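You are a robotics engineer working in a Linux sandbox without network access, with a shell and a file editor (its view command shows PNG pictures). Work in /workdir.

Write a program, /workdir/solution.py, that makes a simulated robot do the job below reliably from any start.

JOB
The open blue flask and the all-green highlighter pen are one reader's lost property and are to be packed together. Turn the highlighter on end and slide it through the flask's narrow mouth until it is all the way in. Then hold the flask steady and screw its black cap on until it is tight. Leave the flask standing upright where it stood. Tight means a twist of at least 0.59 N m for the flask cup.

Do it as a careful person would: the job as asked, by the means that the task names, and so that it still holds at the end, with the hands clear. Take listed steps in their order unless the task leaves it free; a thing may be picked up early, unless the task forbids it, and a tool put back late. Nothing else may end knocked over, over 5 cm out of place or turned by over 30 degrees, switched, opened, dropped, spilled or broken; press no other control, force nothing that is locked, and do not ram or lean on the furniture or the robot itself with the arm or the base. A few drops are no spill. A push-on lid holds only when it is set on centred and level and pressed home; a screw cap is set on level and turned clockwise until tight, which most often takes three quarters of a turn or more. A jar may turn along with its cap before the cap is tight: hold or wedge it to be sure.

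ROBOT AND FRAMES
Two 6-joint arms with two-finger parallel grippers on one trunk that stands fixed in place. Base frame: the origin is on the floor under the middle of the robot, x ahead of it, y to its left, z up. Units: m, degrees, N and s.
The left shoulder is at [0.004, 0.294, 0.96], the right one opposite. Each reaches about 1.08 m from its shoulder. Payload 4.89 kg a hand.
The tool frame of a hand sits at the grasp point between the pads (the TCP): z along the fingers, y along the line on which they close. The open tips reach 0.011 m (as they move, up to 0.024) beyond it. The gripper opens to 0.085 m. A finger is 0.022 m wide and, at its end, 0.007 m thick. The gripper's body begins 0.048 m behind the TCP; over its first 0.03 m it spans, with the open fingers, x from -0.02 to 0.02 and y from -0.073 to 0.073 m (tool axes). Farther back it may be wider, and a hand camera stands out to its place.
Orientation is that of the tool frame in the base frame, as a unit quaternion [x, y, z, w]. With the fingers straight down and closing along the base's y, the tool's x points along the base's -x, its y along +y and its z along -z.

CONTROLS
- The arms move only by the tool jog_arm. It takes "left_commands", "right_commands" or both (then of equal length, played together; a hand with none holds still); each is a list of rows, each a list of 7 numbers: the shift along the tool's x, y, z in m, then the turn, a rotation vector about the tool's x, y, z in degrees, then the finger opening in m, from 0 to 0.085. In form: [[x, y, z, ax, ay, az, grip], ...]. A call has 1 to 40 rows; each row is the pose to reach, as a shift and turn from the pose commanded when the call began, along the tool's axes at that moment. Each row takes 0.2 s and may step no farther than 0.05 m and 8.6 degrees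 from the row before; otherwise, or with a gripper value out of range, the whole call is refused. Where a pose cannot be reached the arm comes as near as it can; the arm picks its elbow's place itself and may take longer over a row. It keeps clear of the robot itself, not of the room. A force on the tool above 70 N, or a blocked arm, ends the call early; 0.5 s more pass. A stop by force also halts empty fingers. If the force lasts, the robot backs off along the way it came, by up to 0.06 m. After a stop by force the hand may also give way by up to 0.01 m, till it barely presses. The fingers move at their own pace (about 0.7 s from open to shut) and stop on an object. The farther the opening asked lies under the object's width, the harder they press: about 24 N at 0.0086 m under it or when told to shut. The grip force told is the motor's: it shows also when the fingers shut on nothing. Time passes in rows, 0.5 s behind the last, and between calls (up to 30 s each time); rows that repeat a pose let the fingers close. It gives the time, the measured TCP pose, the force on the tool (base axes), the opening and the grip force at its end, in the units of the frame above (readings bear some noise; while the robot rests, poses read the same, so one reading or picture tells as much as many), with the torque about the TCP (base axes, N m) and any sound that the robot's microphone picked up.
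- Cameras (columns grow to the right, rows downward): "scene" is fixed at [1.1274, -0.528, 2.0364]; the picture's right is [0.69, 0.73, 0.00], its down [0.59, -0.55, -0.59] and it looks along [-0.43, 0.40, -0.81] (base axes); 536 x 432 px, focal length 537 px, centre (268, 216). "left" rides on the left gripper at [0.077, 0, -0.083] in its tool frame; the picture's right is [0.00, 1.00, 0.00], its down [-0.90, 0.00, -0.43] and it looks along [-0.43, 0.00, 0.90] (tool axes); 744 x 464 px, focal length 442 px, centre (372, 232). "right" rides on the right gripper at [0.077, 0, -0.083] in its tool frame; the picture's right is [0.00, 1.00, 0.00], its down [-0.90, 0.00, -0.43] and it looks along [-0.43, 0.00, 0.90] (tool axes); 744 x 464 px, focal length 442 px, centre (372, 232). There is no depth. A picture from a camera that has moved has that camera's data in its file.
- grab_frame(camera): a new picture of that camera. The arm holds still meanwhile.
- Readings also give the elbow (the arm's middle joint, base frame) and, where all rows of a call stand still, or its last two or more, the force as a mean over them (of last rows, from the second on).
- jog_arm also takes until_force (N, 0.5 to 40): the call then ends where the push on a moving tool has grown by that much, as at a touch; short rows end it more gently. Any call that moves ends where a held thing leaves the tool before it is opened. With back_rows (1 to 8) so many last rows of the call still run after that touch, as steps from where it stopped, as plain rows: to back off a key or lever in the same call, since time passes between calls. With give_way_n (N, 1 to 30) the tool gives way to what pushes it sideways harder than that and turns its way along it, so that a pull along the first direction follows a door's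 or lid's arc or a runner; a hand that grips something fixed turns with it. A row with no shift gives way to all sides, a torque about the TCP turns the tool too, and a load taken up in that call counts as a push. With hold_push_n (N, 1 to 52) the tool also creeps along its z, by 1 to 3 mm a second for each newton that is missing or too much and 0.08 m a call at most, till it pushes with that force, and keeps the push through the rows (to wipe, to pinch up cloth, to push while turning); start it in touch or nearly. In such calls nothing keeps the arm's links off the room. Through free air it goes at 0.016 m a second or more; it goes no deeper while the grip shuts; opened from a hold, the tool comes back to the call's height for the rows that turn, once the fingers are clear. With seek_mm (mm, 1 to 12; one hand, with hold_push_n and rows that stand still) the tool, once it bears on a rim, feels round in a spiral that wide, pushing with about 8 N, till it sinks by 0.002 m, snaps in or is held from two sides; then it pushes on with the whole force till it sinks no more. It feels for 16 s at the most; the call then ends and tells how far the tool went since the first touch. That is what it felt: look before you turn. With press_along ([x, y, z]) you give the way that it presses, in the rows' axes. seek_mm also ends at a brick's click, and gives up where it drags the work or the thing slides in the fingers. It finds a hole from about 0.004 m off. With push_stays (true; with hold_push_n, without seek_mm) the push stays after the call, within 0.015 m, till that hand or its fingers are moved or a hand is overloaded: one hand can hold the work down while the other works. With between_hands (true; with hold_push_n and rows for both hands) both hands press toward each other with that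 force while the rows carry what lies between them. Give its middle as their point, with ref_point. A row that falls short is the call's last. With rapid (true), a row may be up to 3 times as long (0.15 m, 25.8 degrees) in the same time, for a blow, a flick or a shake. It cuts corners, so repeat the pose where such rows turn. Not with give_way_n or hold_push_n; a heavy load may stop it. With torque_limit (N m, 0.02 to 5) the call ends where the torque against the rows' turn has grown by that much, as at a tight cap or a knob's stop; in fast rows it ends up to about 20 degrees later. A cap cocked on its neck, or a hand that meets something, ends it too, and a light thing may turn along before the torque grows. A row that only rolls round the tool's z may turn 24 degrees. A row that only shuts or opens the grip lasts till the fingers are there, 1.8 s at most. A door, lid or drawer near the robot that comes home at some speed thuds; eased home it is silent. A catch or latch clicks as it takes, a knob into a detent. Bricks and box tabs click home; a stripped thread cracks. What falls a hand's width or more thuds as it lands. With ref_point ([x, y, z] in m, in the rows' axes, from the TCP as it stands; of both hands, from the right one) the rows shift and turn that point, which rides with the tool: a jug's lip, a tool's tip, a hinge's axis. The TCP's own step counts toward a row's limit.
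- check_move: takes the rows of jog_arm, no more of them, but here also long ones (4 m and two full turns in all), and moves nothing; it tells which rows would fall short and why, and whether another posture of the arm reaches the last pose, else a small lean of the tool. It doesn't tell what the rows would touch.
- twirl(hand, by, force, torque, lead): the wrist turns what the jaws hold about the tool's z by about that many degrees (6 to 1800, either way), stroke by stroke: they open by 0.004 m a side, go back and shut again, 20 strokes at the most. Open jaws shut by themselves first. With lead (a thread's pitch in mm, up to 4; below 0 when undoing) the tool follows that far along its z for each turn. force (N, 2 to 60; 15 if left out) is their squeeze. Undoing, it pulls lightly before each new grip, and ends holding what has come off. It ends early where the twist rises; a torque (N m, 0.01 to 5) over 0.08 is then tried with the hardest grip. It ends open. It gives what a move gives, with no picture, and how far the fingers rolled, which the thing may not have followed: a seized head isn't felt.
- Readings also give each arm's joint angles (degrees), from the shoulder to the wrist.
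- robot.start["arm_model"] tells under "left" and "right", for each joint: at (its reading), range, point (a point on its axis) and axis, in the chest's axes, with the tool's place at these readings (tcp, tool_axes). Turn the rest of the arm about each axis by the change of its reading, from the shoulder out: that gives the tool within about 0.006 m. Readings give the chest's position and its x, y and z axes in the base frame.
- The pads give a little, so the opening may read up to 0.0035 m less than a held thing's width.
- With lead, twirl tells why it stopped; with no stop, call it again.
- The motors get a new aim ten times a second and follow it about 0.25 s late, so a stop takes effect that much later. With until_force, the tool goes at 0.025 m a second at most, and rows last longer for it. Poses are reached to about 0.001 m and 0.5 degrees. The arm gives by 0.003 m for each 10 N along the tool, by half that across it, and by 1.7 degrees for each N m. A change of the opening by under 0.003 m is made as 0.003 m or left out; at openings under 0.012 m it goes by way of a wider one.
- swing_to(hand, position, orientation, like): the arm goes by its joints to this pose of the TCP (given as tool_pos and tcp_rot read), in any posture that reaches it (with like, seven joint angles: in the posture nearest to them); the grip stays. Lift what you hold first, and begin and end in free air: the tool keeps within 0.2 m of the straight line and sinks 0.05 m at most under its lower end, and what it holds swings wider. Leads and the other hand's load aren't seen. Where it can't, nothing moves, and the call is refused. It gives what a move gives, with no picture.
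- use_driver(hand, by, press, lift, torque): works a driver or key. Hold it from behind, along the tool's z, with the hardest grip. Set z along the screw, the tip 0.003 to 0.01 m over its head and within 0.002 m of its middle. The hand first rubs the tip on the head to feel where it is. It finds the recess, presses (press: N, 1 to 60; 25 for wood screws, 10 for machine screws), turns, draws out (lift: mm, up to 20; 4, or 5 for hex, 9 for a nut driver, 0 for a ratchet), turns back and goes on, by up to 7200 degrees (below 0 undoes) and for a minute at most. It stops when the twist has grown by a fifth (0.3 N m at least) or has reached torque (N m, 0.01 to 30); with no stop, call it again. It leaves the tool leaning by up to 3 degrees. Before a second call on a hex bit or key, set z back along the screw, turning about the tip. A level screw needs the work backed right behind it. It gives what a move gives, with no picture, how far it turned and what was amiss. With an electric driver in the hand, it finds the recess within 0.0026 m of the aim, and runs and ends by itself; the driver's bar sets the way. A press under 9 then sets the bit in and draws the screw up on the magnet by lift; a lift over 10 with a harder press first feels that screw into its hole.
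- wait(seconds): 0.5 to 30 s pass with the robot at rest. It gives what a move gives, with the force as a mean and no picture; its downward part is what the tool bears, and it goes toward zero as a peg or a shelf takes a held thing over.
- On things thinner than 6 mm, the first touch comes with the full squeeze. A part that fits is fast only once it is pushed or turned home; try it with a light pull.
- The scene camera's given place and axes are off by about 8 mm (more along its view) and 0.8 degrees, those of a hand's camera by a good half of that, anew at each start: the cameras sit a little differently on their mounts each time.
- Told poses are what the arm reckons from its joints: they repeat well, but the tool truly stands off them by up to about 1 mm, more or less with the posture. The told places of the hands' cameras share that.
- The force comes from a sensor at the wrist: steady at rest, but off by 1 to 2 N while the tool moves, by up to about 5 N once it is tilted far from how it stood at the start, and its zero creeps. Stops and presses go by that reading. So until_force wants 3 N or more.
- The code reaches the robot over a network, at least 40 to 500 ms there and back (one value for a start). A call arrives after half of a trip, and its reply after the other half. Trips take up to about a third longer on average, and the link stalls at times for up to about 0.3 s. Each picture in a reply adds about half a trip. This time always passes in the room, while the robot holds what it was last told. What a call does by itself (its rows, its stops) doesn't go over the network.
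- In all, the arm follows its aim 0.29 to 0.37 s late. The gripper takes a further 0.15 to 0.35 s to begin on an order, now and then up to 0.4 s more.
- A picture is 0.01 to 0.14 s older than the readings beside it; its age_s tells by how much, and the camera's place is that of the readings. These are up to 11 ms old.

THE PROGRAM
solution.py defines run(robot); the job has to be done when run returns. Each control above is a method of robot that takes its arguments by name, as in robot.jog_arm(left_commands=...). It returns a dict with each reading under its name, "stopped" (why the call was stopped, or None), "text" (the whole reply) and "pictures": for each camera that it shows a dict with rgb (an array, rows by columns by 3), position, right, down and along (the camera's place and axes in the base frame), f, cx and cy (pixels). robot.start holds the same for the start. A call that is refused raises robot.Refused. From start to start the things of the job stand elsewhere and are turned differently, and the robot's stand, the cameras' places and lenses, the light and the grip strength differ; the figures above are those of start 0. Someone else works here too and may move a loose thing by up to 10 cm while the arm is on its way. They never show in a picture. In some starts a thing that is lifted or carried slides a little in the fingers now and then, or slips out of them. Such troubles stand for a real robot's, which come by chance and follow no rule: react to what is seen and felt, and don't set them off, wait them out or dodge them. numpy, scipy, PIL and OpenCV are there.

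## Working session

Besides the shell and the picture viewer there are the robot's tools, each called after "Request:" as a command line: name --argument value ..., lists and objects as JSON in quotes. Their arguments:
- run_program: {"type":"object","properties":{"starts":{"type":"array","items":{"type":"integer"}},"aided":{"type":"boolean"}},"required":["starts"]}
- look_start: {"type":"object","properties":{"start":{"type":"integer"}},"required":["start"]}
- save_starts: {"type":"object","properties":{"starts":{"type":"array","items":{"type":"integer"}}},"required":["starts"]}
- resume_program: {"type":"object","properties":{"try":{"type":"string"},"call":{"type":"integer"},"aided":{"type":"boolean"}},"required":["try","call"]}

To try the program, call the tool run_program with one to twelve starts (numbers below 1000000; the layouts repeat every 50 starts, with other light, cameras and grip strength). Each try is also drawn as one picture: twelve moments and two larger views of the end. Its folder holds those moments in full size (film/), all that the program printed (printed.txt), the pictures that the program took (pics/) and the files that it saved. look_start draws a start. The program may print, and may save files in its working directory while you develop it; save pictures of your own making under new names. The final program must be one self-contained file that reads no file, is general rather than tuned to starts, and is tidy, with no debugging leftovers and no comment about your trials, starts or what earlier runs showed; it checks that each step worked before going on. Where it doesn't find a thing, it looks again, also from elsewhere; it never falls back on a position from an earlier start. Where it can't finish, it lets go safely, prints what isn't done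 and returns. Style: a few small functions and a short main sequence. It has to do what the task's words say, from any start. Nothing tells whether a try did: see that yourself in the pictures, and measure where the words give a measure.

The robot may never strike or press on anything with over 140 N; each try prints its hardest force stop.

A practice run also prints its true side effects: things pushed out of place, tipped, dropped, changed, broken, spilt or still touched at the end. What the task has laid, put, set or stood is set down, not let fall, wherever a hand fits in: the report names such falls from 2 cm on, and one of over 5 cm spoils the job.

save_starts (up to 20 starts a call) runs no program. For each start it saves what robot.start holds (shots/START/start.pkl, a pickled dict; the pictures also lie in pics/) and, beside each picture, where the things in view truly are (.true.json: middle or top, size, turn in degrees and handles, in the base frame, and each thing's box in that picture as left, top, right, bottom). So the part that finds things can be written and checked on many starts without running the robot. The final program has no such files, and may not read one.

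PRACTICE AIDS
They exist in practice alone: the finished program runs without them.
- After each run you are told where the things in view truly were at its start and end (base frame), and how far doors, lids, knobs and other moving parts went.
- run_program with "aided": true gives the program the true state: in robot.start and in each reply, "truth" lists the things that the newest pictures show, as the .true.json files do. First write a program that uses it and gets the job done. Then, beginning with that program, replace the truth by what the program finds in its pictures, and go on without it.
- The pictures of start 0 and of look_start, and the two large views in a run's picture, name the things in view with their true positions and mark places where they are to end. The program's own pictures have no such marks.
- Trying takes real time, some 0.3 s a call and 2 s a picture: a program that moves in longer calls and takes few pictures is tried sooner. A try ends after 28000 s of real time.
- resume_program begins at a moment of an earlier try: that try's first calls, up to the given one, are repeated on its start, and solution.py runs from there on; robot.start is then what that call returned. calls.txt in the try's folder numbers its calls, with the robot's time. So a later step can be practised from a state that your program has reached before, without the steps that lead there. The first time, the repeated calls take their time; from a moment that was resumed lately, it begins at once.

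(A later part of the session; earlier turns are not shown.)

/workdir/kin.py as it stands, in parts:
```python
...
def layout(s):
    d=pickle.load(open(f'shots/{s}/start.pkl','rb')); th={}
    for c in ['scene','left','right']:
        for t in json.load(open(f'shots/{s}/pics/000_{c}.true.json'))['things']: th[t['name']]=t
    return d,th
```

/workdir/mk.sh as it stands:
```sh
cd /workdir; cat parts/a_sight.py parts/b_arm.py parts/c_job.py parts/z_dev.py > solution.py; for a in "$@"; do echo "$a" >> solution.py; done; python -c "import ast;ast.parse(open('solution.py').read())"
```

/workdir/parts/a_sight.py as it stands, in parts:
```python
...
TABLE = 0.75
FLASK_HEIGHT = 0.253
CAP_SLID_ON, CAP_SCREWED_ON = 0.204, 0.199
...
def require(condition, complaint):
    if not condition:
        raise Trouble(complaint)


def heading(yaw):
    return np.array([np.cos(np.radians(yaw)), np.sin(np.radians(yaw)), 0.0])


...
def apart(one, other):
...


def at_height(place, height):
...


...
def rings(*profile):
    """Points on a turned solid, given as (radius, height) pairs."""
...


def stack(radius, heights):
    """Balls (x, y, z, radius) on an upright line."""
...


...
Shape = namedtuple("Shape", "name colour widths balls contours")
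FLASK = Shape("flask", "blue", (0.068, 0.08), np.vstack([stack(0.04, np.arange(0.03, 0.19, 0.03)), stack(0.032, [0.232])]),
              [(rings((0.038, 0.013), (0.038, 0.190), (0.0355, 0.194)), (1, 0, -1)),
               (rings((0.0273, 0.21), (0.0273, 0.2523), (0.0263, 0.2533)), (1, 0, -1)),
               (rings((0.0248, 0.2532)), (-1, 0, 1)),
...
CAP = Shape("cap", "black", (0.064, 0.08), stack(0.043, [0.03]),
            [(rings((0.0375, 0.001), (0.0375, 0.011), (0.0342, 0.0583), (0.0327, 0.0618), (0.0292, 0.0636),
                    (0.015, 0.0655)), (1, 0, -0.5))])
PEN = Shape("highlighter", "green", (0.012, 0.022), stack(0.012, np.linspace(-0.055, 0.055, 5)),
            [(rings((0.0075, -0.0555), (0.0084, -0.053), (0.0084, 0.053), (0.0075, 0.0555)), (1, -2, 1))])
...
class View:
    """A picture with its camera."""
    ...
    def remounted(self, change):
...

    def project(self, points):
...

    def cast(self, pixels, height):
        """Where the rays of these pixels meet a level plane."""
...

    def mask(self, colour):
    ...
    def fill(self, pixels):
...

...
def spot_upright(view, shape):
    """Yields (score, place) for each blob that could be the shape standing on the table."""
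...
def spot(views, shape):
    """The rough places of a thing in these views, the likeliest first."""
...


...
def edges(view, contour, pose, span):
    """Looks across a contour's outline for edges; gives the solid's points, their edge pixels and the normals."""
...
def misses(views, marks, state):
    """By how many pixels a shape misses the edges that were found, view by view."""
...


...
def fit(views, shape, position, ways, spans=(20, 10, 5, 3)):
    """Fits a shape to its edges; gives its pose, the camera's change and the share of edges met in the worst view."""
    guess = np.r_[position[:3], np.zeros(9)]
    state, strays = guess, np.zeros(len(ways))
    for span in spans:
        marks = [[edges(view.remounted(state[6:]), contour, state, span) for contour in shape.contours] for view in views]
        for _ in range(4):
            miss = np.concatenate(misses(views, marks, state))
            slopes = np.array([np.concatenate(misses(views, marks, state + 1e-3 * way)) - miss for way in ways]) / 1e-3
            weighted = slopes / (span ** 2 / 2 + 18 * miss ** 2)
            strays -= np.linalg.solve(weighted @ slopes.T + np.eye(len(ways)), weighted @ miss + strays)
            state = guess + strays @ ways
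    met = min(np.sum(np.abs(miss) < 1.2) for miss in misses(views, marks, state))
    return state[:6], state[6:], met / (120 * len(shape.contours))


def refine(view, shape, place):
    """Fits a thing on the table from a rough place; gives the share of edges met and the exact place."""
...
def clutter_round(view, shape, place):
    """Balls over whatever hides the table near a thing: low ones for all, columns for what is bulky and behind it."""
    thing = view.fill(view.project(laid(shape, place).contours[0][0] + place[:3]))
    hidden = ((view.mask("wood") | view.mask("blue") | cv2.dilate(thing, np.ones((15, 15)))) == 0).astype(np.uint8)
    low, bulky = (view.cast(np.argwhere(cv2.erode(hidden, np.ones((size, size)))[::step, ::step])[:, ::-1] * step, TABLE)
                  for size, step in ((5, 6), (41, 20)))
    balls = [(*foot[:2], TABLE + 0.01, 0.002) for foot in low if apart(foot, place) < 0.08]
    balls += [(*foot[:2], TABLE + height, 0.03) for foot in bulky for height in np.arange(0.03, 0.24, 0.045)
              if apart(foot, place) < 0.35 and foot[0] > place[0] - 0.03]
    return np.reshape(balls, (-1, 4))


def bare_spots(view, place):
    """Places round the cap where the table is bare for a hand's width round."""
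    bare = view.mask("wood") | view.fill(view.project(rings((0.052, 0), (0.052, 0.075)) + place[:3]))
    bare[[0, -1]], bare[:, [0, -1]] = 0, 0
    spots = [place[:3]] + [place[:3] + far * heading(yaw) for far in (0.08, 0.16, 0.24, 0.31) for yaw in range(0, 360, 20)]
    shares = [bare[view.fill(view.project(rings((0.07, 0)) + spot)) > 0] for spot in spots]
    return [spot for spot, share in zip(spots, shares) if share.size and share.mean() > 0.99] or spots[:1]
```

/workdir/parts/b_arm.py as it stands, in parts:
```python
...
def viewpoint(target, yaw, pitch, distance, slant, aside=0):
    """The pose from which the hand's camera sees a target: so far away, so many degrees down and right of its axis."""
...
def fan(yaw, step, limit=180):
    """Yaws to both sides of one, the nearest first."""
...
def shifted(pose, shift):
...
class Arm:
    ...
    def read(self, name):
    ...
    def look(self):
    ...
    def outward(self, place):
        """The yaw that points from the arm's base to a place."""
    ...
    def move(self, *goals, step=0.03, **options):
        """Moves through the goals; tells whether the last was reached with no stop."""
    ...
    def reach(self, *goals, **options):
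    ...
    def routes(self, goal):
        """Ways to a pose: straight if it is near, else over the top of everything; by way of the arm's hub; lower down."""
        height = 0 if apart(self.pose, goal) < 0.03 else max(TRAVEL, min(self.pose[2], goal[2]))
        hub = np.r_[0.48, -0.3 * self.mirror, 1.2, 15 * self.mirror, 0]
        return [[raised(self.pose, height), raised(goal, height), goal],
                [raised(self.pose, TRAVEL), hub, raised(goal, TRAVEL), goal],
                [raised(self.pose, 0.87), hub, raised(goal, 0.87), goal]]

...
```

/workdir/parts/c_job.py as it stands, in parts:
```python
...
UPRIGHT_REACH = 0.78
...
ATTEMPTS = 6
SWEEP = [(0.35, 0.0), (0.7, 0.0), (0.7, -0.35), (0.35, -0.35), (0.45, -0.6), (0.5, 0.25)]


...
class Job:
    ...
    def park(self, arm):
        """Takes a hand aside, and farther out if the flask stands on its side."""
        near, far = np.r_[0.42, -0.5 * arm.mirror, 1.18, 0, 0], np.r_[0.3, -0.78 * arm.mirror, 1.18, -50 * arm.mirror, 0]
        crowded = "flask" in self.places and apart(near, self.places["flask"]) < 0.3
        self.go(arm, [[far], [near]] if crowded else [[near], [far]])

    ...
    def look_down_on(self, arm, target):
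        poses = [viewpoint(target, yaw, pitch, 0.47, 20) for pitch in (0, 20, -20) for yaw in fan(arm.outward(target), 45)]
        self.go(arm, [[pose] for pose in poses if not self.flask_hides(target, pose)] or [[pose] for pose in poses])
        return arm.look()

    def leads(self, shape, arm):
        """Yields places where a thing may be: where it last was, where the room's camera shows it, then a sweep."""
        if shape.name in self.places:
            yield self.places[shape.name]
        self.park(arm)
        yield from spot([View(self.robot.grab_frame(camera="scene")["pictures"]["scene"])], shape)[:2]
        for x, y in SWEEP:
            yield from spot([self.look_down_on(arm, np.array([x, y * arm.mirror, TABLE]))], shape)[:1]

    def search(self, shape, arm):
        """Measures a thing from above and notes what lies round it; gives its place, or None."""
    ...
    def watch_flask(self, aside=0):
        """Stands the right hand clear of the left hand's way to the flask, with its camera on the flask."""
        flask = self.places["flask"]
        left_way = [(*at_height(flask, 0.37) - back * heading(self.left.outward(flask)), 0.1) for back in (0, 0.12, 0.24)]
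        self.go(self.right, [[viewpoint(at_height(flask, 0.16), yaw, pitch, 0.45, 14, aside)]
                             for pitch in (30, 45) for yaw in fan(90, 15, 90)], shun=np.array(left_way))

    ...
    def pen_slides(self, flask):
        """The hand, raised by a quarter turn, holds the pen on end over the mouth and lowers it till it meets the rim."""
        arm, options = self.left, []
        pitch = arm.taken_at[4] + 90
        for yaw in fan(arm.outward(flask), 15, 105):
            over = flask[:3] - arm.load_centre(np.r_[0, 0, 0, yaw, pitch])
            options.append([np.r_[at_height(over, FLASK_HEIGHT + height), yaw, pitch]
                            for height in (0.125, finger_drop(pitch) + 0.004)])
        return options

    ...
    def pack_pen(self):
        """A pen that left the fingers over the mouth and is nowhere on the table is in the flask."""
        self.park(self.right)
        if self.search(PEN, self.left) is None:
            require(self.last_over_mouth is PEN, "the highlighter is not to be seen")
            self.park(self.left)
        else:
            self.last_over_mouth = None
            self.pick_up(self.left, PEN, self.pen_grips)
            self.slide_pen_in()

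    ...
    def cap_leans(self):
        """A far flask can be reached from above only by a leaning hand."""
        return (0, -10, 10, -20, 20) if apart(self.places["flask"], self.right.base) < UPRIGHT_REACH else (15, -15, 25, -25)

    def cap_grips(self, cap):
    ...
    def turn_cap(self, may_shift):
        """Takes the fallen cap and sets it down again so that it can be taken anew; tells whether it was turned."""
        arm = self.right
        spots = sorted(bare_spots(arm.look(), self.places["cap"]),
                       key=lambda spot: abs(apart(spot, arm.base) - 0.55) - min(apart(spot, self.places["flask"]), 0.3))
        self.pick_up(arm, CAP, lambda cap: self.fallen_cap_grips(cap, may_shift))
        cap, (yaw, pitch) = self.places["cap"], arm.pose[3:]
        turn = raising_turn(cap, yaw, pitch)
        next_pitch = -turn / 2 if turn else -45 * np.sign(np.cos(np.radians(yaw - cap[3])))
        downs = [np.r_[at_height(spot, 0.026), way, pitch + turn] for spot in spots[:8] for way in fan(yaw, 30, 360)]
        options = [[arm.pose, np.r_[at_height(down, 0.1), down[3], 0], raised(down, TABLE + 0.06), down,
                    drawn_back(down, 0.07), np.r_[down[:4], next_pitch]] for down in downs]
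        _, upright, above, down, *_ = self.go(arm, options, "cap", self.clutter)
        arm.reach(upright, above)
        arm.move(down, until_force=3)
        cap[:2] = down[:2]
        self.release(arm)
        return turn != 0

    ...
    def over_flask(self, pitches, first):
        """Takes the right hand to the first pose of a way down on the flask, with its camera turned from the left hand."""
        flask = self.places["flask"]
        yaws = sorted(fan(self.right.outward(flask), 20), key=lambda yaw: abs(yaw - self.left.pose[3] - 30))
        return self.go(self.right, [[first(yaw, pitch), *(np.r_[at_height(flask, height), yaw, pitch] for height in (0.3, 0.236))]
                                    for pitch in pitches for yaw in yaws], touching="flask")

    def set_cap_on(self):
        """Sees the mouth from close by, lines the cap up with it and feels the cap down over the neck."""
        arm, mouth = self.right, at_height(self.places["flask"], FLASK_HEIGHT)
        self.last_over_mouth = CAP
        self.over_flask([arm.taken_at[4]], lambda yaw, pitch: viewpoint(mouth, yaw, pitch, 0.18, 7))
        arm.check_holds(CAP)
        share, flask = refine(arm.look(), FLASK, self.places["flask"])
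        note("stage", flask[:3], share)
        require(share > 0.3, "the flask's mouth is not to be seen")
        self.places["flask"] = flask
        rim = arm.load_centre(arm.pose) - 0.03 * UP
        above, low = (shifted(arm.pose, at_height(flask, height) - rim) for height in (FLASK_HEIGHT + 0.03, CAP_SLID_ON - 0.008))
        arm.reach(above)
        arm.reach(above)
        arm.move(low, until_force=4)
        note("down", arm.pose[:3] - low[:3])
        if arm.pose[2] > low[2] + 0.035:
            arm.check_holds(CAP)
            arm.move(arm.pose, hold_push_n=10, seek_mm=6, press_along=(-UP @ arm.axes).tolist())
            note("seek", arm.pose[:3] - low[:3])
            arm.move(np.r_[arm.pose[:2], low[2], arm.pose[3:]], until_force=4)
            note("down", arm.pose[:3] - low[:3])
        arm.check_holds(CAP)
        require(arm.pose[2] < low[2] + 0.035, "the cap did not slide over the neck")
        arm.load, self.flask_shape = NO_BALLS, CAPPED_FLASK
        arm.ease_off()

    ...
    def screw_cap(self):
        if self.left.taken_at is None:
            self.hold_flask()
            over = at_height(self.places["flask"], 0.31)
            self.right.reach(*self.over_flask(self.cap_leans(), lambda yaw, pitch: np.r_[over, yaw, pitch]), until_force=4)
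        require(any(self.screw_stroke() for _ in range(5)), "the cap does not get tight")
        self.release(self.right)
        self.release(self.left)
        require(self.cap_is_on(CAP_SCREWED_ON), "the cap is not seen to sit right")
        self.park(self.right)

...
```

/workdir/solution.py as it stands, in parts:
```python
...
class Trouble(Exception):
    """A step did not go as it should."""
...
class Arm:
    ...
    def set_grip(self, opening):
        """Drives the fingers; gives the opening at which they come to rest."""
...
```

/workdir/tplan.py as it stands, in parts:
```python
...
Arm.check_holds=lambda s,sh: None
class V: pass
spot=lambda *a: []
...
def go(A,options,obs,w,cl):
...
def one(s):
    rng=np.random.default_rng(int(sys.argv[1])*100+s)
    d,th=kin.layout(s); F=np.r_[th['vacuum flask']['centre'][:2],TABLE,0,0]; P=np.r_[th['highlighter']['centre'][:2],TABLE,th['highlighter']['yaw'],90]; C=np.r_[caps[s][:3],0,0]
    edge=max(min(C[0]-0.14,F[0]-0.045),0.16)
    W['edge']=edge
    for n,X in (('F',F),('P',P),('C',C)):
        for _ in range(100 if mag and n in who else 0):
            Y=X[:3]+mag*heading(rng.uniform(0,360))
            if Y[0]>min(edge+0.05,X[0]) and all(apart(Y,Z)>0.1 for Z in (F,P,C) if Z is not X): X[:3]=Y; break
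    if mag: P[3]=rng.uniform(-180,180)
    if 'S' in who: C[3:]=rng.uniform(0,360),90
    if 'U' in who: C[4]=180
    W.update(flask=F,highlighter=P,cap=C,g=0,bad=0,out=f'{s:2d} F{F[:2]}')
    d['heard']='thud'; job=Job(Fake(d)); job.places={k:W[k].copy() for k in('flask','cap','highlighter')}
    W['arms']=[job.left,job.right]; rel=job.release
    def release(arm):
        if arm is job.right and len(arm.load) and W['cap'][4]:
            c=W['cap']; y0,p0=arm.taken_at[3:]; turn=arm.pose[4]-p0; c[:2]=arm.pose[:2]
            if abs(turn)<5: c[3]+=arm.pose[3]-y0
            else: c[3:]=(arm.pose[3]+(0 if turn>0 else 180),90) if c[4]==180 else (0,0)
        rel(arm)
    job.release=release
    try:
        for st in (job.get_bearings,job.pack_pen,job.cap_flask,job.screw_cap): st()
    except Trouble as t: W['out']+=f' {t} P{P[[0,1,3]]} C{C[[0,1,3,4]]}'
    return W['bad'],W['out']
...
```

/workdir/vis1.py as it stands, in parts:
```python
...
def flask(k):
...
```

```bash
cd /workdir && nproc && for s in 1 2; do OMP_NUM_THREADS=1 python tplan.py $s 0.1 P; echo --; done; OMP_NUM_THREADS=1 python tplan.py 3 0.1 C; echo --; OMP_NUM_THREADS=1 python tplan.py 4 0.1 F; grep -h "MOVED highlighter" runs/0{16,17,25}*/notes.txt | grep -v "0.819" | cut -c1-130 | head -40
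```

```text
2
--
--
--
17 F[ 0.92 -0.17]  pack_pen(-18,-20) slide_pe(-0,70) hold_fla(16,70) cap_flas(-0,15) set_cap_on(FAIL) the right hand finds no clear way P[  0.69   0.36 -24.96] C[ 0.72 -0.4   0.    0.  ]
37 F[0.43 0.42] c alibrate(FAIL) the right hand finds no clear way P[  0.4    0.56 103.78] C[ 0.32 -0.23  0.    0.  ]
45 F[0.87 0.1 ] p ack_pen(85,-20) slide_pe(0,70) hold_fla(0,70) cap_flas(0,15) set_cap_on(FAIL) the right hand finds no clear way P[ 0.77  0.31 79.59] C[ 0.82 -0.3   0.    0.  ]
[24|46]   T MOVED highlighter [0.308 0.185 0.759] yaw 148.0 tilt 0 from [0.232 0.197 0.758] L [0.2596, 0.184, 0.8064] R [0.4192, -
[53|94]   T MOVED highlighter [0.314 0.185 0.759] yaw 148.0 tilt 0 from [0.31  0.187 0.759] L [0.3269, 0.176, 0.8292] R [0.42, -0.
[89|158]   T MOVED highlighter [ 0.302 -0.033  0.817] yaw 130.0 tilt 68 from [ 0.304 -0.039  1.005] L [0.2863, -0.0196, 1.0256] R 
[179|318]   T MOVED highlighter [ 0.303 -0.031  0.816] yaw 129.0 tilt 67 from [ 0.302 -0.033  0.817] L [0.3012, -0.0285, 0.8797] R
[24|48]   T MOVED highlighter [0.517 0.211 0.759] yaw 151.0 tilt 0 from [0.481 0.248 0.758] L [0.5041, 0.2394, 0.8061] R [0.4193, 
[25|50]   T MOVED highlighter [0.517 0.213 0.758] yaw 143.0 tilt 54 from [0.517 0.211 0.759] L [0.4939, 0.2437, 0.778] R [0.4193, 
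[33|65]   T MOVED highlighter [0.567 0.182 0.768] yaw 4.0 tilt 71 from [0.562 0.179 0.781] L [0.4895, 0.1942, 1.1094] R [0.5655, -
[63|119]   T MOVED highlighter [0.648 0.19  0.768] yaw 0.0 tilt 72 from [0.576 0.184 0.8  ] L [0.5961, 0.1844, 0.9622] R [0.5655, 
[24|46]   T MOVED highlighter [0.39  0.471 0.758] yaw -157.0 tilt 54 from [0.375 0.389 0.758] L [0.3957, 0.4065, 0.8062] R [0.4202
[36|74]   T MOVED highlighter [0.782 0.244 0.758] yaw -102.0 tilt 90 from [0.781 0.244 0.758] L [0.7582, 0.1833, 1.1086] R [0.7188
[27|56]   T MOVED highlighter [0.34  0.158 0.759] yaw 151.0 tilt 0 from [0.258 0.179 0.758] L [0.2543, 0.1783, 0.7779] R [0.4181, 
[27|54]   T MOVED highlighter [0.349 0.475 0.758] yaw 36.0 tilt 36 from [0.417 0.463 0.758] L [0.4284, 0.4642, 0.7787] R [0.4189, 
[28|53]   T MOVED highlighter [0.323 0.197 0.758] yaw -117.0 tilt 36 from [0.273 0.265 0.758] L [0.2804, 0.2687, 0.7771] R [0.4182
[35|71]   T MOVED highlighter [0.771 0.31  0.759] yaw 44.0 tilt 0 from [0.771 0.31  0.818] L [0.775, 0.3141, 0.8377] R [0.7712, -0
[60|124]   T MOVED highlighter [0.771 0.309 0.759] yaw 44.0 tilt 0 from [0.771 0.309 0.759] L [0.7752, 0.3121, 0.8371] R [0.4202, 
[24|51]   T MOVED highlighter [0.411 0.239 0.758] yaw 9.0 tilt 90 from [0.411 0.292 0.758] L [0.4222, 0.296, 0.778] R [0.4191, -0.
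[24|54]   T MOVED highlighter [0.297 0.003 0.758] yaw -64.0 tilt 36 from [0.306 0.097 0.758] L [0.3109, 0.0929, 0.7775] R [0.4191,
[25|58]   T MOVED highlighter [0.32  0.484 0.758] yaw -96.0 tilt 54 from [0.364 0.444 0.758] L [0.3619, 0.4473, 0.7782] R [0.4193,
[56|123]   T MOVED highlighter [0.318 0.486 0.758] yaw -96.0 tilt 54 from [0.318 0.484 0.759] L [0.3197, 0.5126, 0.823] R [0.4212,
[26|48]   T MOVED highlighter [0.385 0.503 0.759] yaw 44.0 tilt 18 from [0.404 0.563 0.758] L [0.4111, 0.5712, 0.7853] R [0.4182, 
[26|50]   T MOVED highlighter [0.756 0.319 0.758] yaw 106.0 tilt 54 from [0.82  0.313 0.758] L [0.8238, 0.308, 0.7781] R [0.4208, 
[25|47]   T MOVED highlighter [0.805 0.374 0.758] yaw 53.0 tilt 54 from [0.771 0.311 0.758] L [0.7755, 0.3141, 0.7777] R [0.4216, 
```

```bash
cd /workdir && ls runs/025_start35 runs/025_start35/film runs/026_start35 runs/026_start35/pics | head -60; sed -n 66,100p runs/025_start35/calls.txt | cut -c1-120; cat runs/026_start35/notes.txt | cut -c1-200 | tail -20; cat runs/026_start35/printed.txt | tail
```

```text
runs/025_start35:
calls.txt
film
film.png
log.pkl
notes.txt
pics
printed.txt
solution.py

runs/025_start35/film:
00_0s.png
01_30s.png
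02_59s.png
03_88s.png
04_117s.png
05_151s.png
06_203s.png
07_258s.png
08_316s.png
09_381s.png
10_495s.png
11_562s.png

runs/026_start35:
calls.txt
film
film.png
log.pkl
notes.txt
pics
printed.txt
solution.py

runs/026_start35/pics:
124_right.json
124_right.png
127_right.json
127_right.png
130_right.json
130_right.png
66 135.2 s jog_arm
67 135.3 s grab_frame
68 137.8 s jog_arm
69 139.8 s jog_arm
70 139.9 s check_move
71 142.4 s jog_arm
72 144.6 s jog_arm
73 146.6 s jog_arm
74 149.2 s jog_arm
75 151.4 s jog_arm
76 151.6 s check_move
77 156.6 s jog_arm
78 159.2 s jog_arm
79 161.6 s jog_arm
80 163.8 s jog_arm
81 163.9 s check_move
82 168.2 s jog_arm
83 172.4 s jog_arm
84 174.4 s jog_arm
85 174.6 s check_move
86 179.8 s jog_arm
87 179.9 s grab_frame
88 180.2 s check_move
89 183.8 s jog_arm
90 184.0 s grab_frame
91 184.3 s check_move
92 187.8 s jog_arm
93 187.9 s grab_frame
94 188.2 s check_move
95 192.9 s jog_arm
96 193.0 s grab_frame
97 193.4 s check_move
98 198.6 s jog_arm
99 198.8 s grab_frame
100 199.1 s check_move
[0|193]   T at highlighter [ 0.844 -0.054  0.819] yaw -34.0 tilt 90
[0|193]   T at vacuum flask [ 0.846 -0.052  0.876] yaw -36.0 tilt 0
[2|197] go right inner [  0.7   -0.6    1.25 -30.    20.  ]
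[5|201] go right inner [  0.6   -0.75   1.25 -70.    25.  ]
[8|206] go right inner [ 0.75 -0.4   1.25  0.   20.  ]
```

```bash
cd /workdir && python -c "
from PIL import Image
ims=[Image.open(f'runs/026_start35/pics/{s}_right.png') for s in (124,127,130)]+[Image.open('runs/026_start35/film/'+sorted(__import__('os').listdir('runs/026_start35/film'))[-1]).convert('RGB').resize((744,464))]
W,H=744,464
m=Image.new('RGB',(2*W,2*H))
for i,im in enumerate(ims): m.paste(im,((i%2)*W,(i//2)*H))
m.save('m.png')
"
```

```text
(no output)
```

View /workdir/m.png

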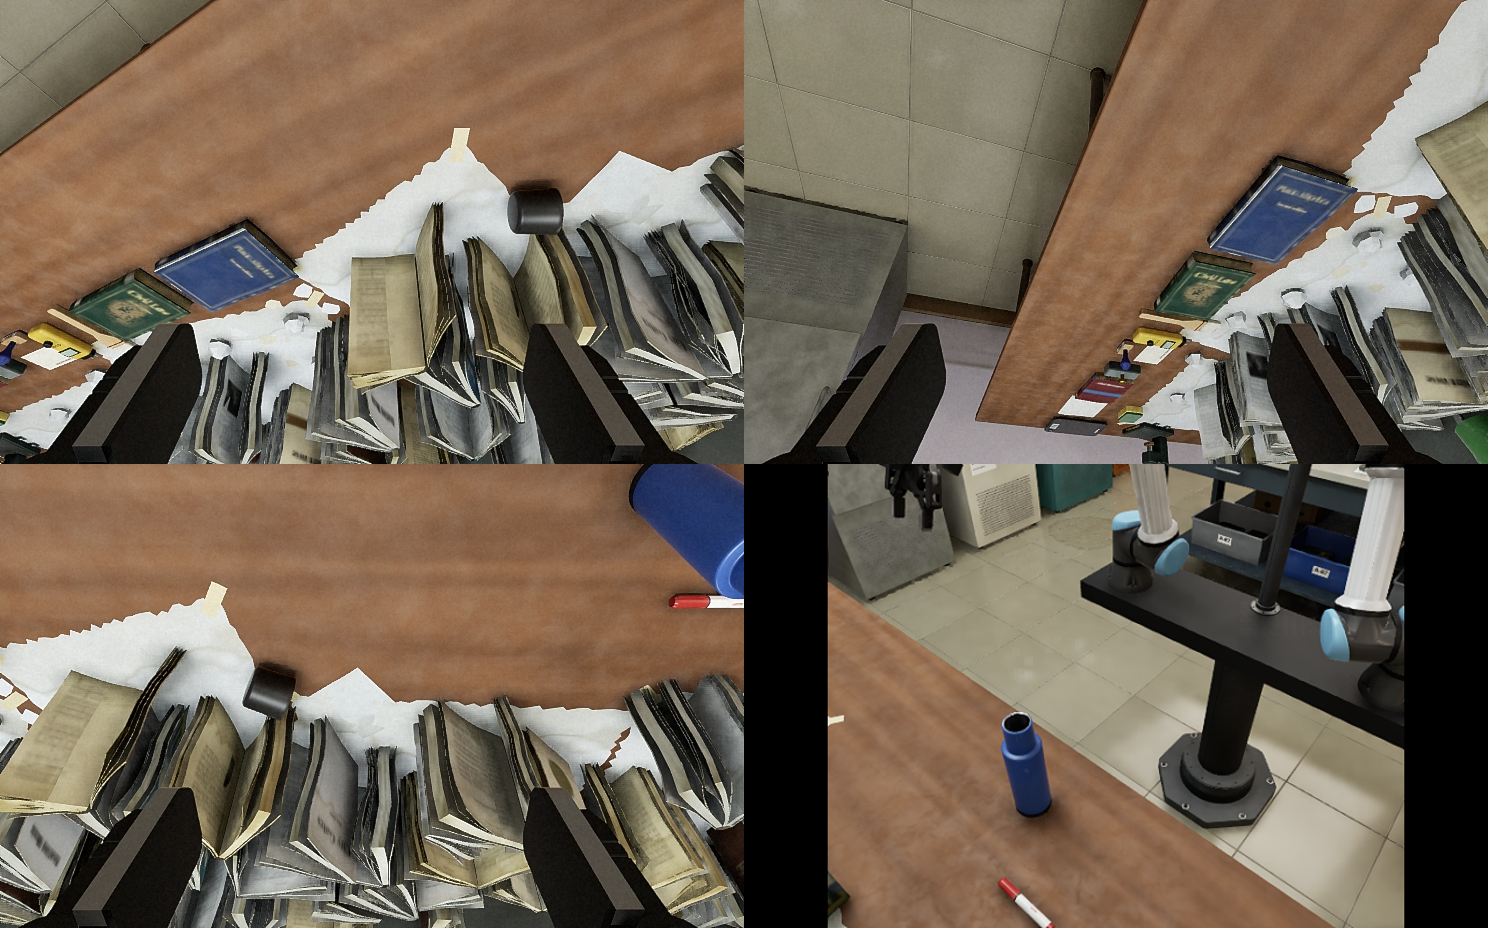

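```bash
cd /workdir && cat > tfar.py <<'E'
import pickle,numpy as np,sys
def note(*a): print(*a)
exec(open('parts/a_sight.py').read())
np.set_printoptions(precision=3,suppress=True,linewidth=200)
in_workspace=lambda p: 0.12<p[0]<1.2 and abs(p[1])<0.9
L=pickle.load(open('runs/026_start35/log.pkl','rb'))
out=[]
for e in L:
    v=View(e['pic']); print(e['tag'],[(t['name'],t['centre'],t.get('tilt')) for t in e['truth'] or [] if 'cup' in t['name']])
    print(sorted([(round(s,2),p[:2]) for s,p in spot_upright(v,CAP)],key=lambda h:-h[0])[:5])
    im=e['pic']['rgb'].copy(); im[v.mask('black')>0]=(255,0,255); out.append(im)
    for yaw in (0,):
        print(max((refine(v,CAP,np.r_[1.08,-0.6,TABLE,y,90]) for y in range(0,360,30)),key=lambda h:h[0]))
cv2.imwrite('m.png',np.hstack([out[0],out[2]])[...,::-1])
E
python tfar.py
```

```text
3  []
[]
(np.float64(0.16666666666666666), array([  1.11 ,  -0.577,   0.75 , 243.987,  90.   ]))
6  []
[]
(np.float64(0.0), array([ 1.08, -0.6 ,  0.75,  0.  , 90.  ]))
9  []
[(np.float64(0.05), array([ 0.812, -0.124])), (np.float64(0.0), array([0.802, 0.015]))]
(np.float64(0.225), array([ 1.083, -0.623,  0.75 , 19.156, 90.   ]))
```

View /workdir/m.png

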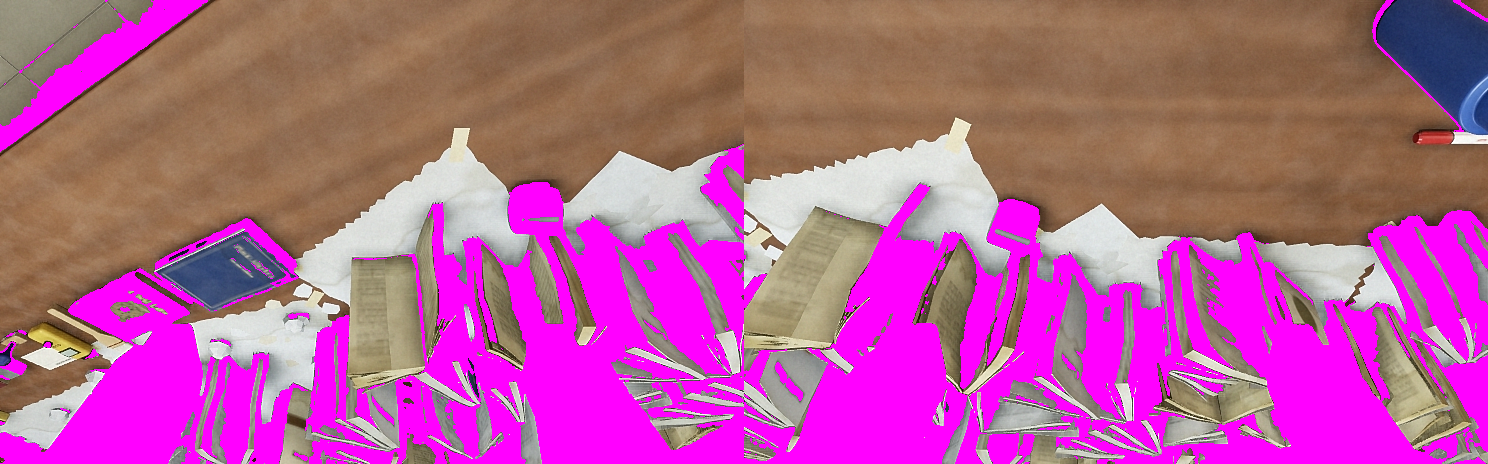

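```bash
cd /workdir && cp -r parts old/parts_v3 && python - <<'E'
import re
def edit(path,*pairs):
    s=open(path).read()
    for a,b in pairs:
        assert s.count(a)==1,(s.count(a),a)
        s=s.replace(a,b)
    open(path,'w').write(s)

edit('parts/a_sight.py',
('''FLASK = Shape("flask", "blue", (0.068, 0.08), np.vstack([stack(0.04, np.arange(0.03, 0.19, 0.03)), stack(0.032, [0.232])]),
''','''FLASK = Shape("flask", "blue", (0.068, 0.08),
              np.vstack([stack(0.04, np.arange(0.03, 0.19, 0.03)), stack(0.032, [0.232])]),
'''),
('''        marks = [[edges(view.remounted(state[6:]), contour, state, span) for contour in shape.contours] for view in views]
''','''        marks = [[edges(view.remounted(state[6:]), contour, state, span) for contour in shape.contours]
                 for view in views]
'''),
('''            miss = np.concatenate(misses(views, marks, state))
            slopes = np.array([np.concatenate(misses(views, marks, state + 1e-3 * way)) - miss for way in ways]) / 1e-3
''','''            miss, *nudged = (np.concatenate(misses(views, marks, state + 1e-3 * way)) for way in (0, *ways))
            slopes = (np.array(nudged) - miss) / 1e-3
'''),
('''    low, bulky = (view.cast(np.argwhere(cv2.erode(hidden, np.ones((size, size)))[::step, ::step])[:, ::-1] * step, TABLE)
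                  for size, step in ((5, 6), (41, 20)))
''','''    low, bulky = (view.cast(step * np.argwhere(cv2.erode(hidden, np.ones((size, size))).T[::step, ::step]), TABLE)
                  for size, step in ((5, 6), (41, 20)))
'''),
('''    spots = [place[:3]] + [place[:3] + far * heading(yaw) for far in (0.08, 0.16, 0.24, 0.31) for yaw in range(0, 360, 20)]
    shares = [bare[view.fill(view.project(rings((0.07, 0)) + spot)) > 0] for spot in spots]
    return [spot for spot, share in zip(spots, shares) if share.size and share.mean() > 0.99] or spots[:1]
''','''    sites = place[:3] + np.vstack([np.zeros(3), rings((0.08, 0), (0.16, 0), (0.24, 0), (0.31, 0))[::5]])
    shares = [bare[view.fill(view.project(rings((0.07, 0)) + site)) > 0] for site in sites]
    return [site for site, share in zip(sites, shares) if share.size and share.mean() > 0.99] or [sites[0]]
'''),
('def bare_spots(','def bare_sites('),
)

edit('parts/b_arm.py',
('''        """Ways to a pose: straight if it is near, else over the top of everything; by way of the arm's hub; lower down."""
''','''        """Ways to a pose: direct (over the top of everything unless it is near), or by way of the arm's hub."""
'''),
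)

edit('parts/c_job.py',
('''SWEEP = [(0.35, 0.0), (0.7, 0.0), (0.7, -0.35), (0.35, -0.35), (0.45, -0.6), (0.5, 0.25)]
''','''SWEEP = np.array([(x, y, TABLE) for x in (0.42, 0.82) for y in (-0.65, -0.25, 0.15)])
'''),
('''        near, far = np.r_[0.42, -0.5 * arm.mirror, 1.18, 0, 0], np.r_[0.3, -0.78 * arm.mirror, 1.18, -50 * arm.mirror, 0]
''','''        near = np.r_[0.42, -0.5 * arm.mirror, 1.18, 0, 0]
        far = np.r_[0.3, -0.78 * arm.mirror, 1.18, -50 * arm.mirror, 0]
'''),
('''        poses = [viewpoint(target, yaw, pitch, 0.47, 20) for pitch in (0, 20, -20) for yaw in fan(arm.outward(target), 45)]
''','''        poses = [viewpoint(target, yaw, pitch, 0.47, 20)
                 for pitch in (0, 20, -20) for yaw in fan(arm.outward(target), 45)]
'''),
('''        for x, y in SWEEP:
            yield from spot([self.look_down_on(arm, np.array([x, y * arm.mirror, TABLE]))], shape)[:1]
''','''        start = self.places.get(shape.name, arm.pose)
        for target in sorted(SWEEP * [1, arm.mirror, 1], key=lambda target: apart(target, start)):
            yield from spot([self.look_down_on(arm, target)], shape)[:1]
'''),
('''        left_way = [(*at_height(flask, 0.37) - back * heading(self.left.outward(flask)), 0.1) for back in (0, 0.12, 0.24)]
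''','''        outward = heading(self.left.outward(flask))
        left_way = [(*at_height(flask, 0.37) - back * outward, 0.1) for back in (0, 0.12, 0.24)]
'''),
('''        """The hand, raised by a quarter turn, holds the pen on end over the mouth and lowers it till it meets the rim."""
''','''        """Raised by a quarter turn, the hand holds the pen on end over the mouth and goes down to the rim."""
'''),
('''        """A pen that left the fingers over the mouth and is nowhere on the table is in the flask."""
        self.park(self.right)
        if self.search(PEN, self.left) is None:
            require(self.last_over_mouth is PEN, "the highlighter is not to be seen")
''','''        self.park(self.right)
        if self.search(PEN, self.left) is None:
            require(self.last_over_mouth is PEN, "the highlighter is not to be seen")
            print("The highlighter left the fingers over the mouth and is not on the table: taken to be in the flask.")
'''),
('''        return (0, -10, 10, -20, 20) if apart(self.places["flask"], self.right.base) < UPRIGHT_REACH else (15, -15, 25, -25)
''','''        near = apart(self.places["flask"], self.right.base) < UPRIGHT_REACH
        return (0, -10, 10, -20, 20) if near else (15, -15, 25, -25)
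'''),
('''        spots = sorted(bare_spots(arm.look(), self.places["cap"]),
                       key=lambda spot: abs(apart(spot, arm.base) - 0.55) - min(apart(spot, self.places["flask"]), 0.3))
''','''        sites = sorted(bare_sites(arm.look(), self.places["cap"]),
                       key=lambda site: abs(apart(site, arm.base) - 0.55) - min(apart(site, self.places["flask"]), 0.3))
'''),
('''[np.r_[at_height(spot, 0.026), way, pitch + turn] for spot in spots[:8]''','''[np.r_[at_height(site, 0.026), way, pitch + turn] for site in sites[:8]'''),
('''        """Takes the right hand to the first pose of a way down on the flask, with its camera turned from the left hand."""
''','''        """Takes the right hand to the first pose of a way down on the flask, its camera turned from the left hand."""
'''),
('''        return self.go(self.right, [[first(yaw, pitch), *(np.r_[at_height(flask, height), yaw, pitch] for height in (0.3, 0.236))]
                                    for pitch in pitches for yaw in yaws], touching="flask")
''','''        options = [[first(yaw, pitch), *(np.r_[at_height(flask, height), yaw, pitch] for height in (0.3, 0.236))]
                   for pitch in pitches for yaw in yaws]
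        return self.go(self.right, options, touching="flask")
'''),
('''    def set_cap_on(self):
        """Sees the mouth from close by, lines the cap up with it and feels the cap down over the neck."""
''','''    def line_cap_up(self):
        """Sees the mouth from close by and holds the cap over it; gives the pose at which the cap would be on."""
'''),
('''        above, low = (shifted(arm.pose, at_height(flask, height) - rim) for height in (FLASK_HEIGHT + 0.03, CAP_SLID_ON - 0.008))
        arm.reach(above)
        arm.reach(above)
        arm.move(low, until_force=4)
''','''        above, low = (shifted(arm.pose, at_height(flask, height) - rim)
                      for height in (FLASK_HEIGHT + 0.03, CAP_SLID_ON - 0.008))
        for _ in range(2):  # the second move takes out what the first one left over
            arm.reach(above)
        return low

    def set_cap_on(self):
        """Lowers the cap over the neck; if it meets the rim, feels round till it sinks."""
        arm, low = self.right, self.line_cap_up()
        arm.move(low, until_force=4)
'''),
('''            self.right.reach(*self.over_flask(self.cap_leans(), lambda yaw, pitch: np.r_[over, yaw, pitch]), until_force=4)
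''','''            way_down = self.over_flask(self.cap_leans(), lambda yaw, pitch: np.r_[over, yaw, pitch])
            self.right.reach(*way_down, until_force=4)
'''),
)
E
sed -i 's/def bare_spots/def bare_sites/' tplan.py
cat > fin.sh <<'E'
cd /workdir; cat parts/a_sight.py parts/b_arm.py parts/c_job.py | grep -v '^ *note(' > solution.py; python -c "import ast;ast.parse(open('solution.py').read())"; awk 'length>120{print FILENAME": "FNR": "length}' solution.py; wc solution.py
E
sh fin.sh; python -m pyflakes solution.py 2>&1 | head
sed 's/for st in (job.get_bearings,job.pack_pen,job.cap_flask,job.screw_cap): st()/job.get_bearings(); job.park(job.right); list(job.leads(PEN,job.left)); job.park(job.left); list(job.leads(CAP,job.right))/; s/^class V: pass/class V:\n    def __init__(s,*a): pass\nView=V\nFake.grab_frame=lambda s,camera: {"pictures":{"scene":0}}/' tplan.py > tsweep.py
OMP_NUM_THREADS=1 python tsweep.py 1 0 P; echo --; OMP_NUM_THREADS=1 python tplan.py 1 0 P
```

```text
  929  5395 46407 solution.py
python3.13: No module named pyflakes
--
```

```bash
cd /workdir && cat > mkfault.py <<'E'
import sys,kin,subprocess
plan=dict(a.split(':') for a in sys.argv[1:])
T={tuple(kin.layout(int(s))[1]['vacuum flask']['centre'][:2]):f for s,f in plan.items()}
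subprocess.run(['sh','mk.sh'])
open('solution.py','a').write(f'''
FAULTS={T!r}
def _once(name, nth, act):
    old=getattr(Job,name); n=[0]
    def new(self,*a,**k):
        n[0]+=1
        if n[0]==nth:
            note('NOTE fault',name); return act(self,lambda: old(self,*a,**k))
        return old(self,*a,**k)
    setattr(Job,name,new)
def _boom(*a): raise Trouble('injected')
def _drop(arm): arm.set_grip(0.085 if arm.side=='right' else 0.04); arm.grip=0.0; _boom()
_run=run
def run(robot):
    c=[t['centre'] for t in robot.start['truth'] if t['name']=='vacuum flask'][0]
    f=FAULTS[min(FAULTS,key=lambda k:np.hypot(k[0]-c[0],k[1]-c[1]))]
    if f=='stroke': _once('screw_stroke',2,_boom)
    if f=='capdrop': _once('line_cap_up',1,lambda j,o:(o(),_drop(j.right)))
    if f=='capheld': _once('line_cap_up',1,lambda j,o:(j.right.move(o(),until_force=4),_boom()))
    if f=='capstage': _once('over_flask',1,lambda j,o:(o(),_drop(j.right)))
    if f=='pendrop': _once('pen_stray',1,lambda j,o:_drop(j.left))
    if f=='penheld': _once('pen_stray',1,_boom)
    if f=='final': _once('cap_is_on',1,lambda j,o:(o(),False)[1])
    _run(robot)
''')
E
python mkfault.py 2:stroke 4:capdrop 5:capdrop 6:capheld 7:pendrop 8:pendrop 9:final 10:capstage 0:capstage 1:penheld 17:stroke 3:capstage && tail -22 solution.py | head -3 | cut -c1-200
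```

```text
def _once(name, nth, act):
    old=getattr(Job,name); n=[0]
    def new(self,*a,**k):
```

Request:
run_program --starts '[2,4,5,6,7,8,9,10,0,1,17,3]' --aided true

```text
start 2: the program ran to its end; ended at 444 s after 227 calls; force stops 0; side effects: none; picture: runs/027_start2/film.png
truly, at the start (base frame, m): highlighter middle [0.417, 0.55, 0.758], turned -116.0 degrees; vacuum flask middle [0.353, -0.072, 0.876], turned -19.0 degrees
truly, at the end (base frame, m): highlighter middle [0.351, -0.069, 0.819], turned -53.0 degrees; vacuum flask middle [0.354, -0.073, 0.876], turned -18.0 degrees
Trouble: the highlighter has been moved
Trouble: injected
Trouble: the flask is not to be seen
Done: the highlighter is in the flask and the cap is tight.

start 4: the program ran to its end; ended at 482 s after 243 calls; force stops 0; side effects: none; picture: runs/027_start4/film.png
truly, at the start (base frame, m): highlighter middle [0.375, 0.389, 0.758], turned -141.0 degrees; vacuum flask middle [0.326, -0.147, 0.876], turned 140.0 degrees
truly, at the end (base frame, m): highlighter middle [0.319, -0.136, 0.819], turned -65.0 degrees; vacuum flask middle [0.325, -0.148, 0.876], turned 140.0 degrees; flask cup middle [0.325, -0.148, 0.982], turned 100.0 degrees
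Trouble: injected
Trouble: the flask is not to be seen
Trouble: the flask is no longer where it was
Trouble: the flask is not to be seen
Done: the highlighter is in the flask and the cap is tight.

start 5: the program ran to its end; ended at 611 s after 286 calls; force stops 0; side effects: none; picture: runs/027_start5/film.png
truly, at the start (base frame, m): highlighter middle [0.349, 0.376, 0.758], turned -168.0 degrees; vacuum flask middle [0.413, -0.344, 0.876], turned 171.0 degrees
truly, at the end (base frame, m): highlighter middle [0.413, -0.346, 0.819], turned -97.0 degrees; vacuum flask middle [0.413, -0.344, 0.876], turned 170.0 degrees
Trouble: the left hand was stopped short
Trouble: the left hand was stopped short
Trouble: injected
Trouble: the flask is not to be seen
Done: the highlighter is in the flask and the cap is tight.

start 6: the program ran to its end; ended at 373 s after 193 calls; force stops 0; side effects: none; picture: runs/027_start6/film.png
truly, at the start (base frame, m): highlighter middle [0.349, 0.645, 0.758], turned 48.0 degrees; vacuum flask middle [0.313, -0.112, 0.876], turned 73.0 degrees
truly, at the end (base frame, m): highlighter middle [0.315, -0.107, 0.819], turned -70.0 degrees; vacuum flask middle [0.314, -0.112, 0.876], turned 71.0 degrees; flask cup middle [0.314, -0.112, 0.982], turned -126.0 degrees
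Trouble: injected
Done: the highlighter is in the flask and the cap is tight.

start 7: the program ran to its end; ended at 396 s after 179 calls; force stops 0; side effects: none; picture: runs/027_start7/film.png
truly, at the start (base frame, m): highlighter middle [0.35, 0.09, 0.758], turned 7.0 degrees; vacuum flask middle [0.401, -0.192, 0.876], turned 32.0 degrees
truly, at the end (base frame, m): vacuum flask middle [0.401, -0.191, 0.876], turned 31.0 degrees; flask cup middle [0.401, -0.191, 0.982], turned -121.0 degrees
Trouble: injected
The highlighter left the fingers over the mouth and is not on the table: taken to be in the flask.
Done: the highlighter is in the flask and the cap is tight.

start 8: the program ran to its end; ended at 413 s after 180 calls; force stops 0; side effects: none; picture: runs/027_start8/film.png
truly, at the start (base frame, m): highlighter middle [0.683, 0.377, 0.758], turned -106.0 degrees; vacuum flask middle [0.734, -0.106, 0.876], turned 135.0 degrees
truly, at the end (base frame, m): vacuum flask middle [0.734, -0.105, 0.876], turned 132.0 degrees
Trouble: injected
The highlighter left the fingers over the mouth and is not on the table: taken to be in the flask.
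Done: the highlighter is in the flask and the cap is tight.

start 9: the program ran to its end; ended at 511 s after 234 calls; force stops 0; side effects: none; picture: runs/027_start9/film.png
truly, at the start (base frame, m): highlighter middle [0.375, 0.41, 0.758], turned 124.0 degrees; vacuum flask middle [0.365, -0.204, 0.876], turned 129.0 degrees
truly, at the end (base frame, m): highlighter middle [0.367, -0.2, 0.819], turned -72.0 degrees; vacuum flask middle [0.368, -0.203, 0.876], turned 116.0 degrees
Trouble: the cap is not seen to sit right
Trouble: the flask is not to be seen
Done: the highlighter is in the flask and the cap is tight.

start 10: the program ran to its end; ended at 437 s after 222 calls; force stops 0; side effects: none; picture: runs/027_start10/film.png
truly, at the start (base frame, m): highlighter middle [0.481, 0.248, 0.758], turned 151.0 degrees; vacuum flask middle [0.466, -0.057, 0.876], turned 88.0 degrees
truly, at the end (base frame, m): highlighter middle [0.468, -0.048, 0.819], turned -85.0 degrees; vacuum flask middle [0.466, -0.057, 0.876], turned 89.0 degrees
Trouble: injected
Trouble: the cap is no longer where it was
Trouble: the cap is no longer where it was
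Trouble: the cap is no longer where it was
Trouble: the cap is no longer where it was
Trouble: the cap is no longer where it was
Not done: setting the cap on; screwing the cap tight

start 0: the program ran to its end; ended at 653 s after 329 calls; force stops 0; side effects: none; picture: runs/027_start0/film.png
truly, at the start (base frame, m): highlighter middle [0.684, 0.388, 0.758], turned 21.0 degrees; vacuum flask middle [0.729, -0.105, 0.876], turned 155.0 degrees
truly, at the end (base frame, m): highlighter middle [0.729, -0.104, 0.819], turned -23.0 degrees; vacuum flask middle [0.73, -0.105, 0.876], turned 156.0 degrees
Trouble: the left hand was stopped short
Trouble: injected
Trouble: the cap is not to be seen
Trouble: the cap is not to be seen
Trouble: the cap is not to be seen
Trouble: the cap is not to be seen
Trouble: the cap is not to be seen
Not done: setting the cap on; screwing the cap tight

start 1: the program ran to its end; ended at 405 s after 209 calls; force stops 0; side effects: none; picture: runs/027_start1/film.png
truly, at the start (base frame, m): highlighter middle [0.232, 0.197, 0.758], turned 150.0 degrees; vacuum flask middle [0.3, -0.034, 0.876], turned -43.0 degrees
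truly, at the end (base frame, m): highlighter middle [0.301, -0.032, 0.819], turned -98.0 degrees; vacuum flask middle [0.302, -0.032, 0.876], turned -46.0 degrees
Trouble: injected
Trouble: the highlighter has been moved
Done: the highlighter is in the flask and the cap is tight.

start 17: the program ran to its end; ended at 417 s after 202 calls; force stops 0; side effects: none; picture: runs/027_start17/film.png
truly, at the start (base frame, m): highlighter middle [0.69, 0.357, 0.758], turned 31.0 degrees; vacuum flask middle [0.824, -0.141, 0.876], turned 114.0 degrees
truly, at the end (base frame, m): highlighter middle [0.826, -0.142, 0.819], turned -43.0 degrees; vacuum flask middle [0.825, -0.14, 0.876], turned 113.0 degrees
Trouble: injected
Trouble: the flask is not to be seen
Done: the highlighter is in the flask and the cap is tight.

start 3: the program ran to its end; ended at 645 s after 331 calls; force stops 0; side effects: none; picture: runs/027_start3/film.png
truly, at the start (base frame, m): highlighter middle [0.417, 0.374, 0.758], turned 81.0 degrees; vacuum flask middle [0.379, -0.081, 0.876], turned 34.0 degrees
truly, at the end (base frame, m): highlighter middle [0.379, -0.079, 0.819], turned -68.0 degrees; vacuum flask middle [0.379, -0.081, 0.876], turned 34.0 degrees
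Trouble: injected
Trouble: the cap is not to be seen
Trouble: the cap is not to be seen
Trouble: the cap is not to be seen
Trouble: the cap is not to be seen
Trouble: the cap is not to be seen
Not done: setting the cap on; screwing the cap tight
```

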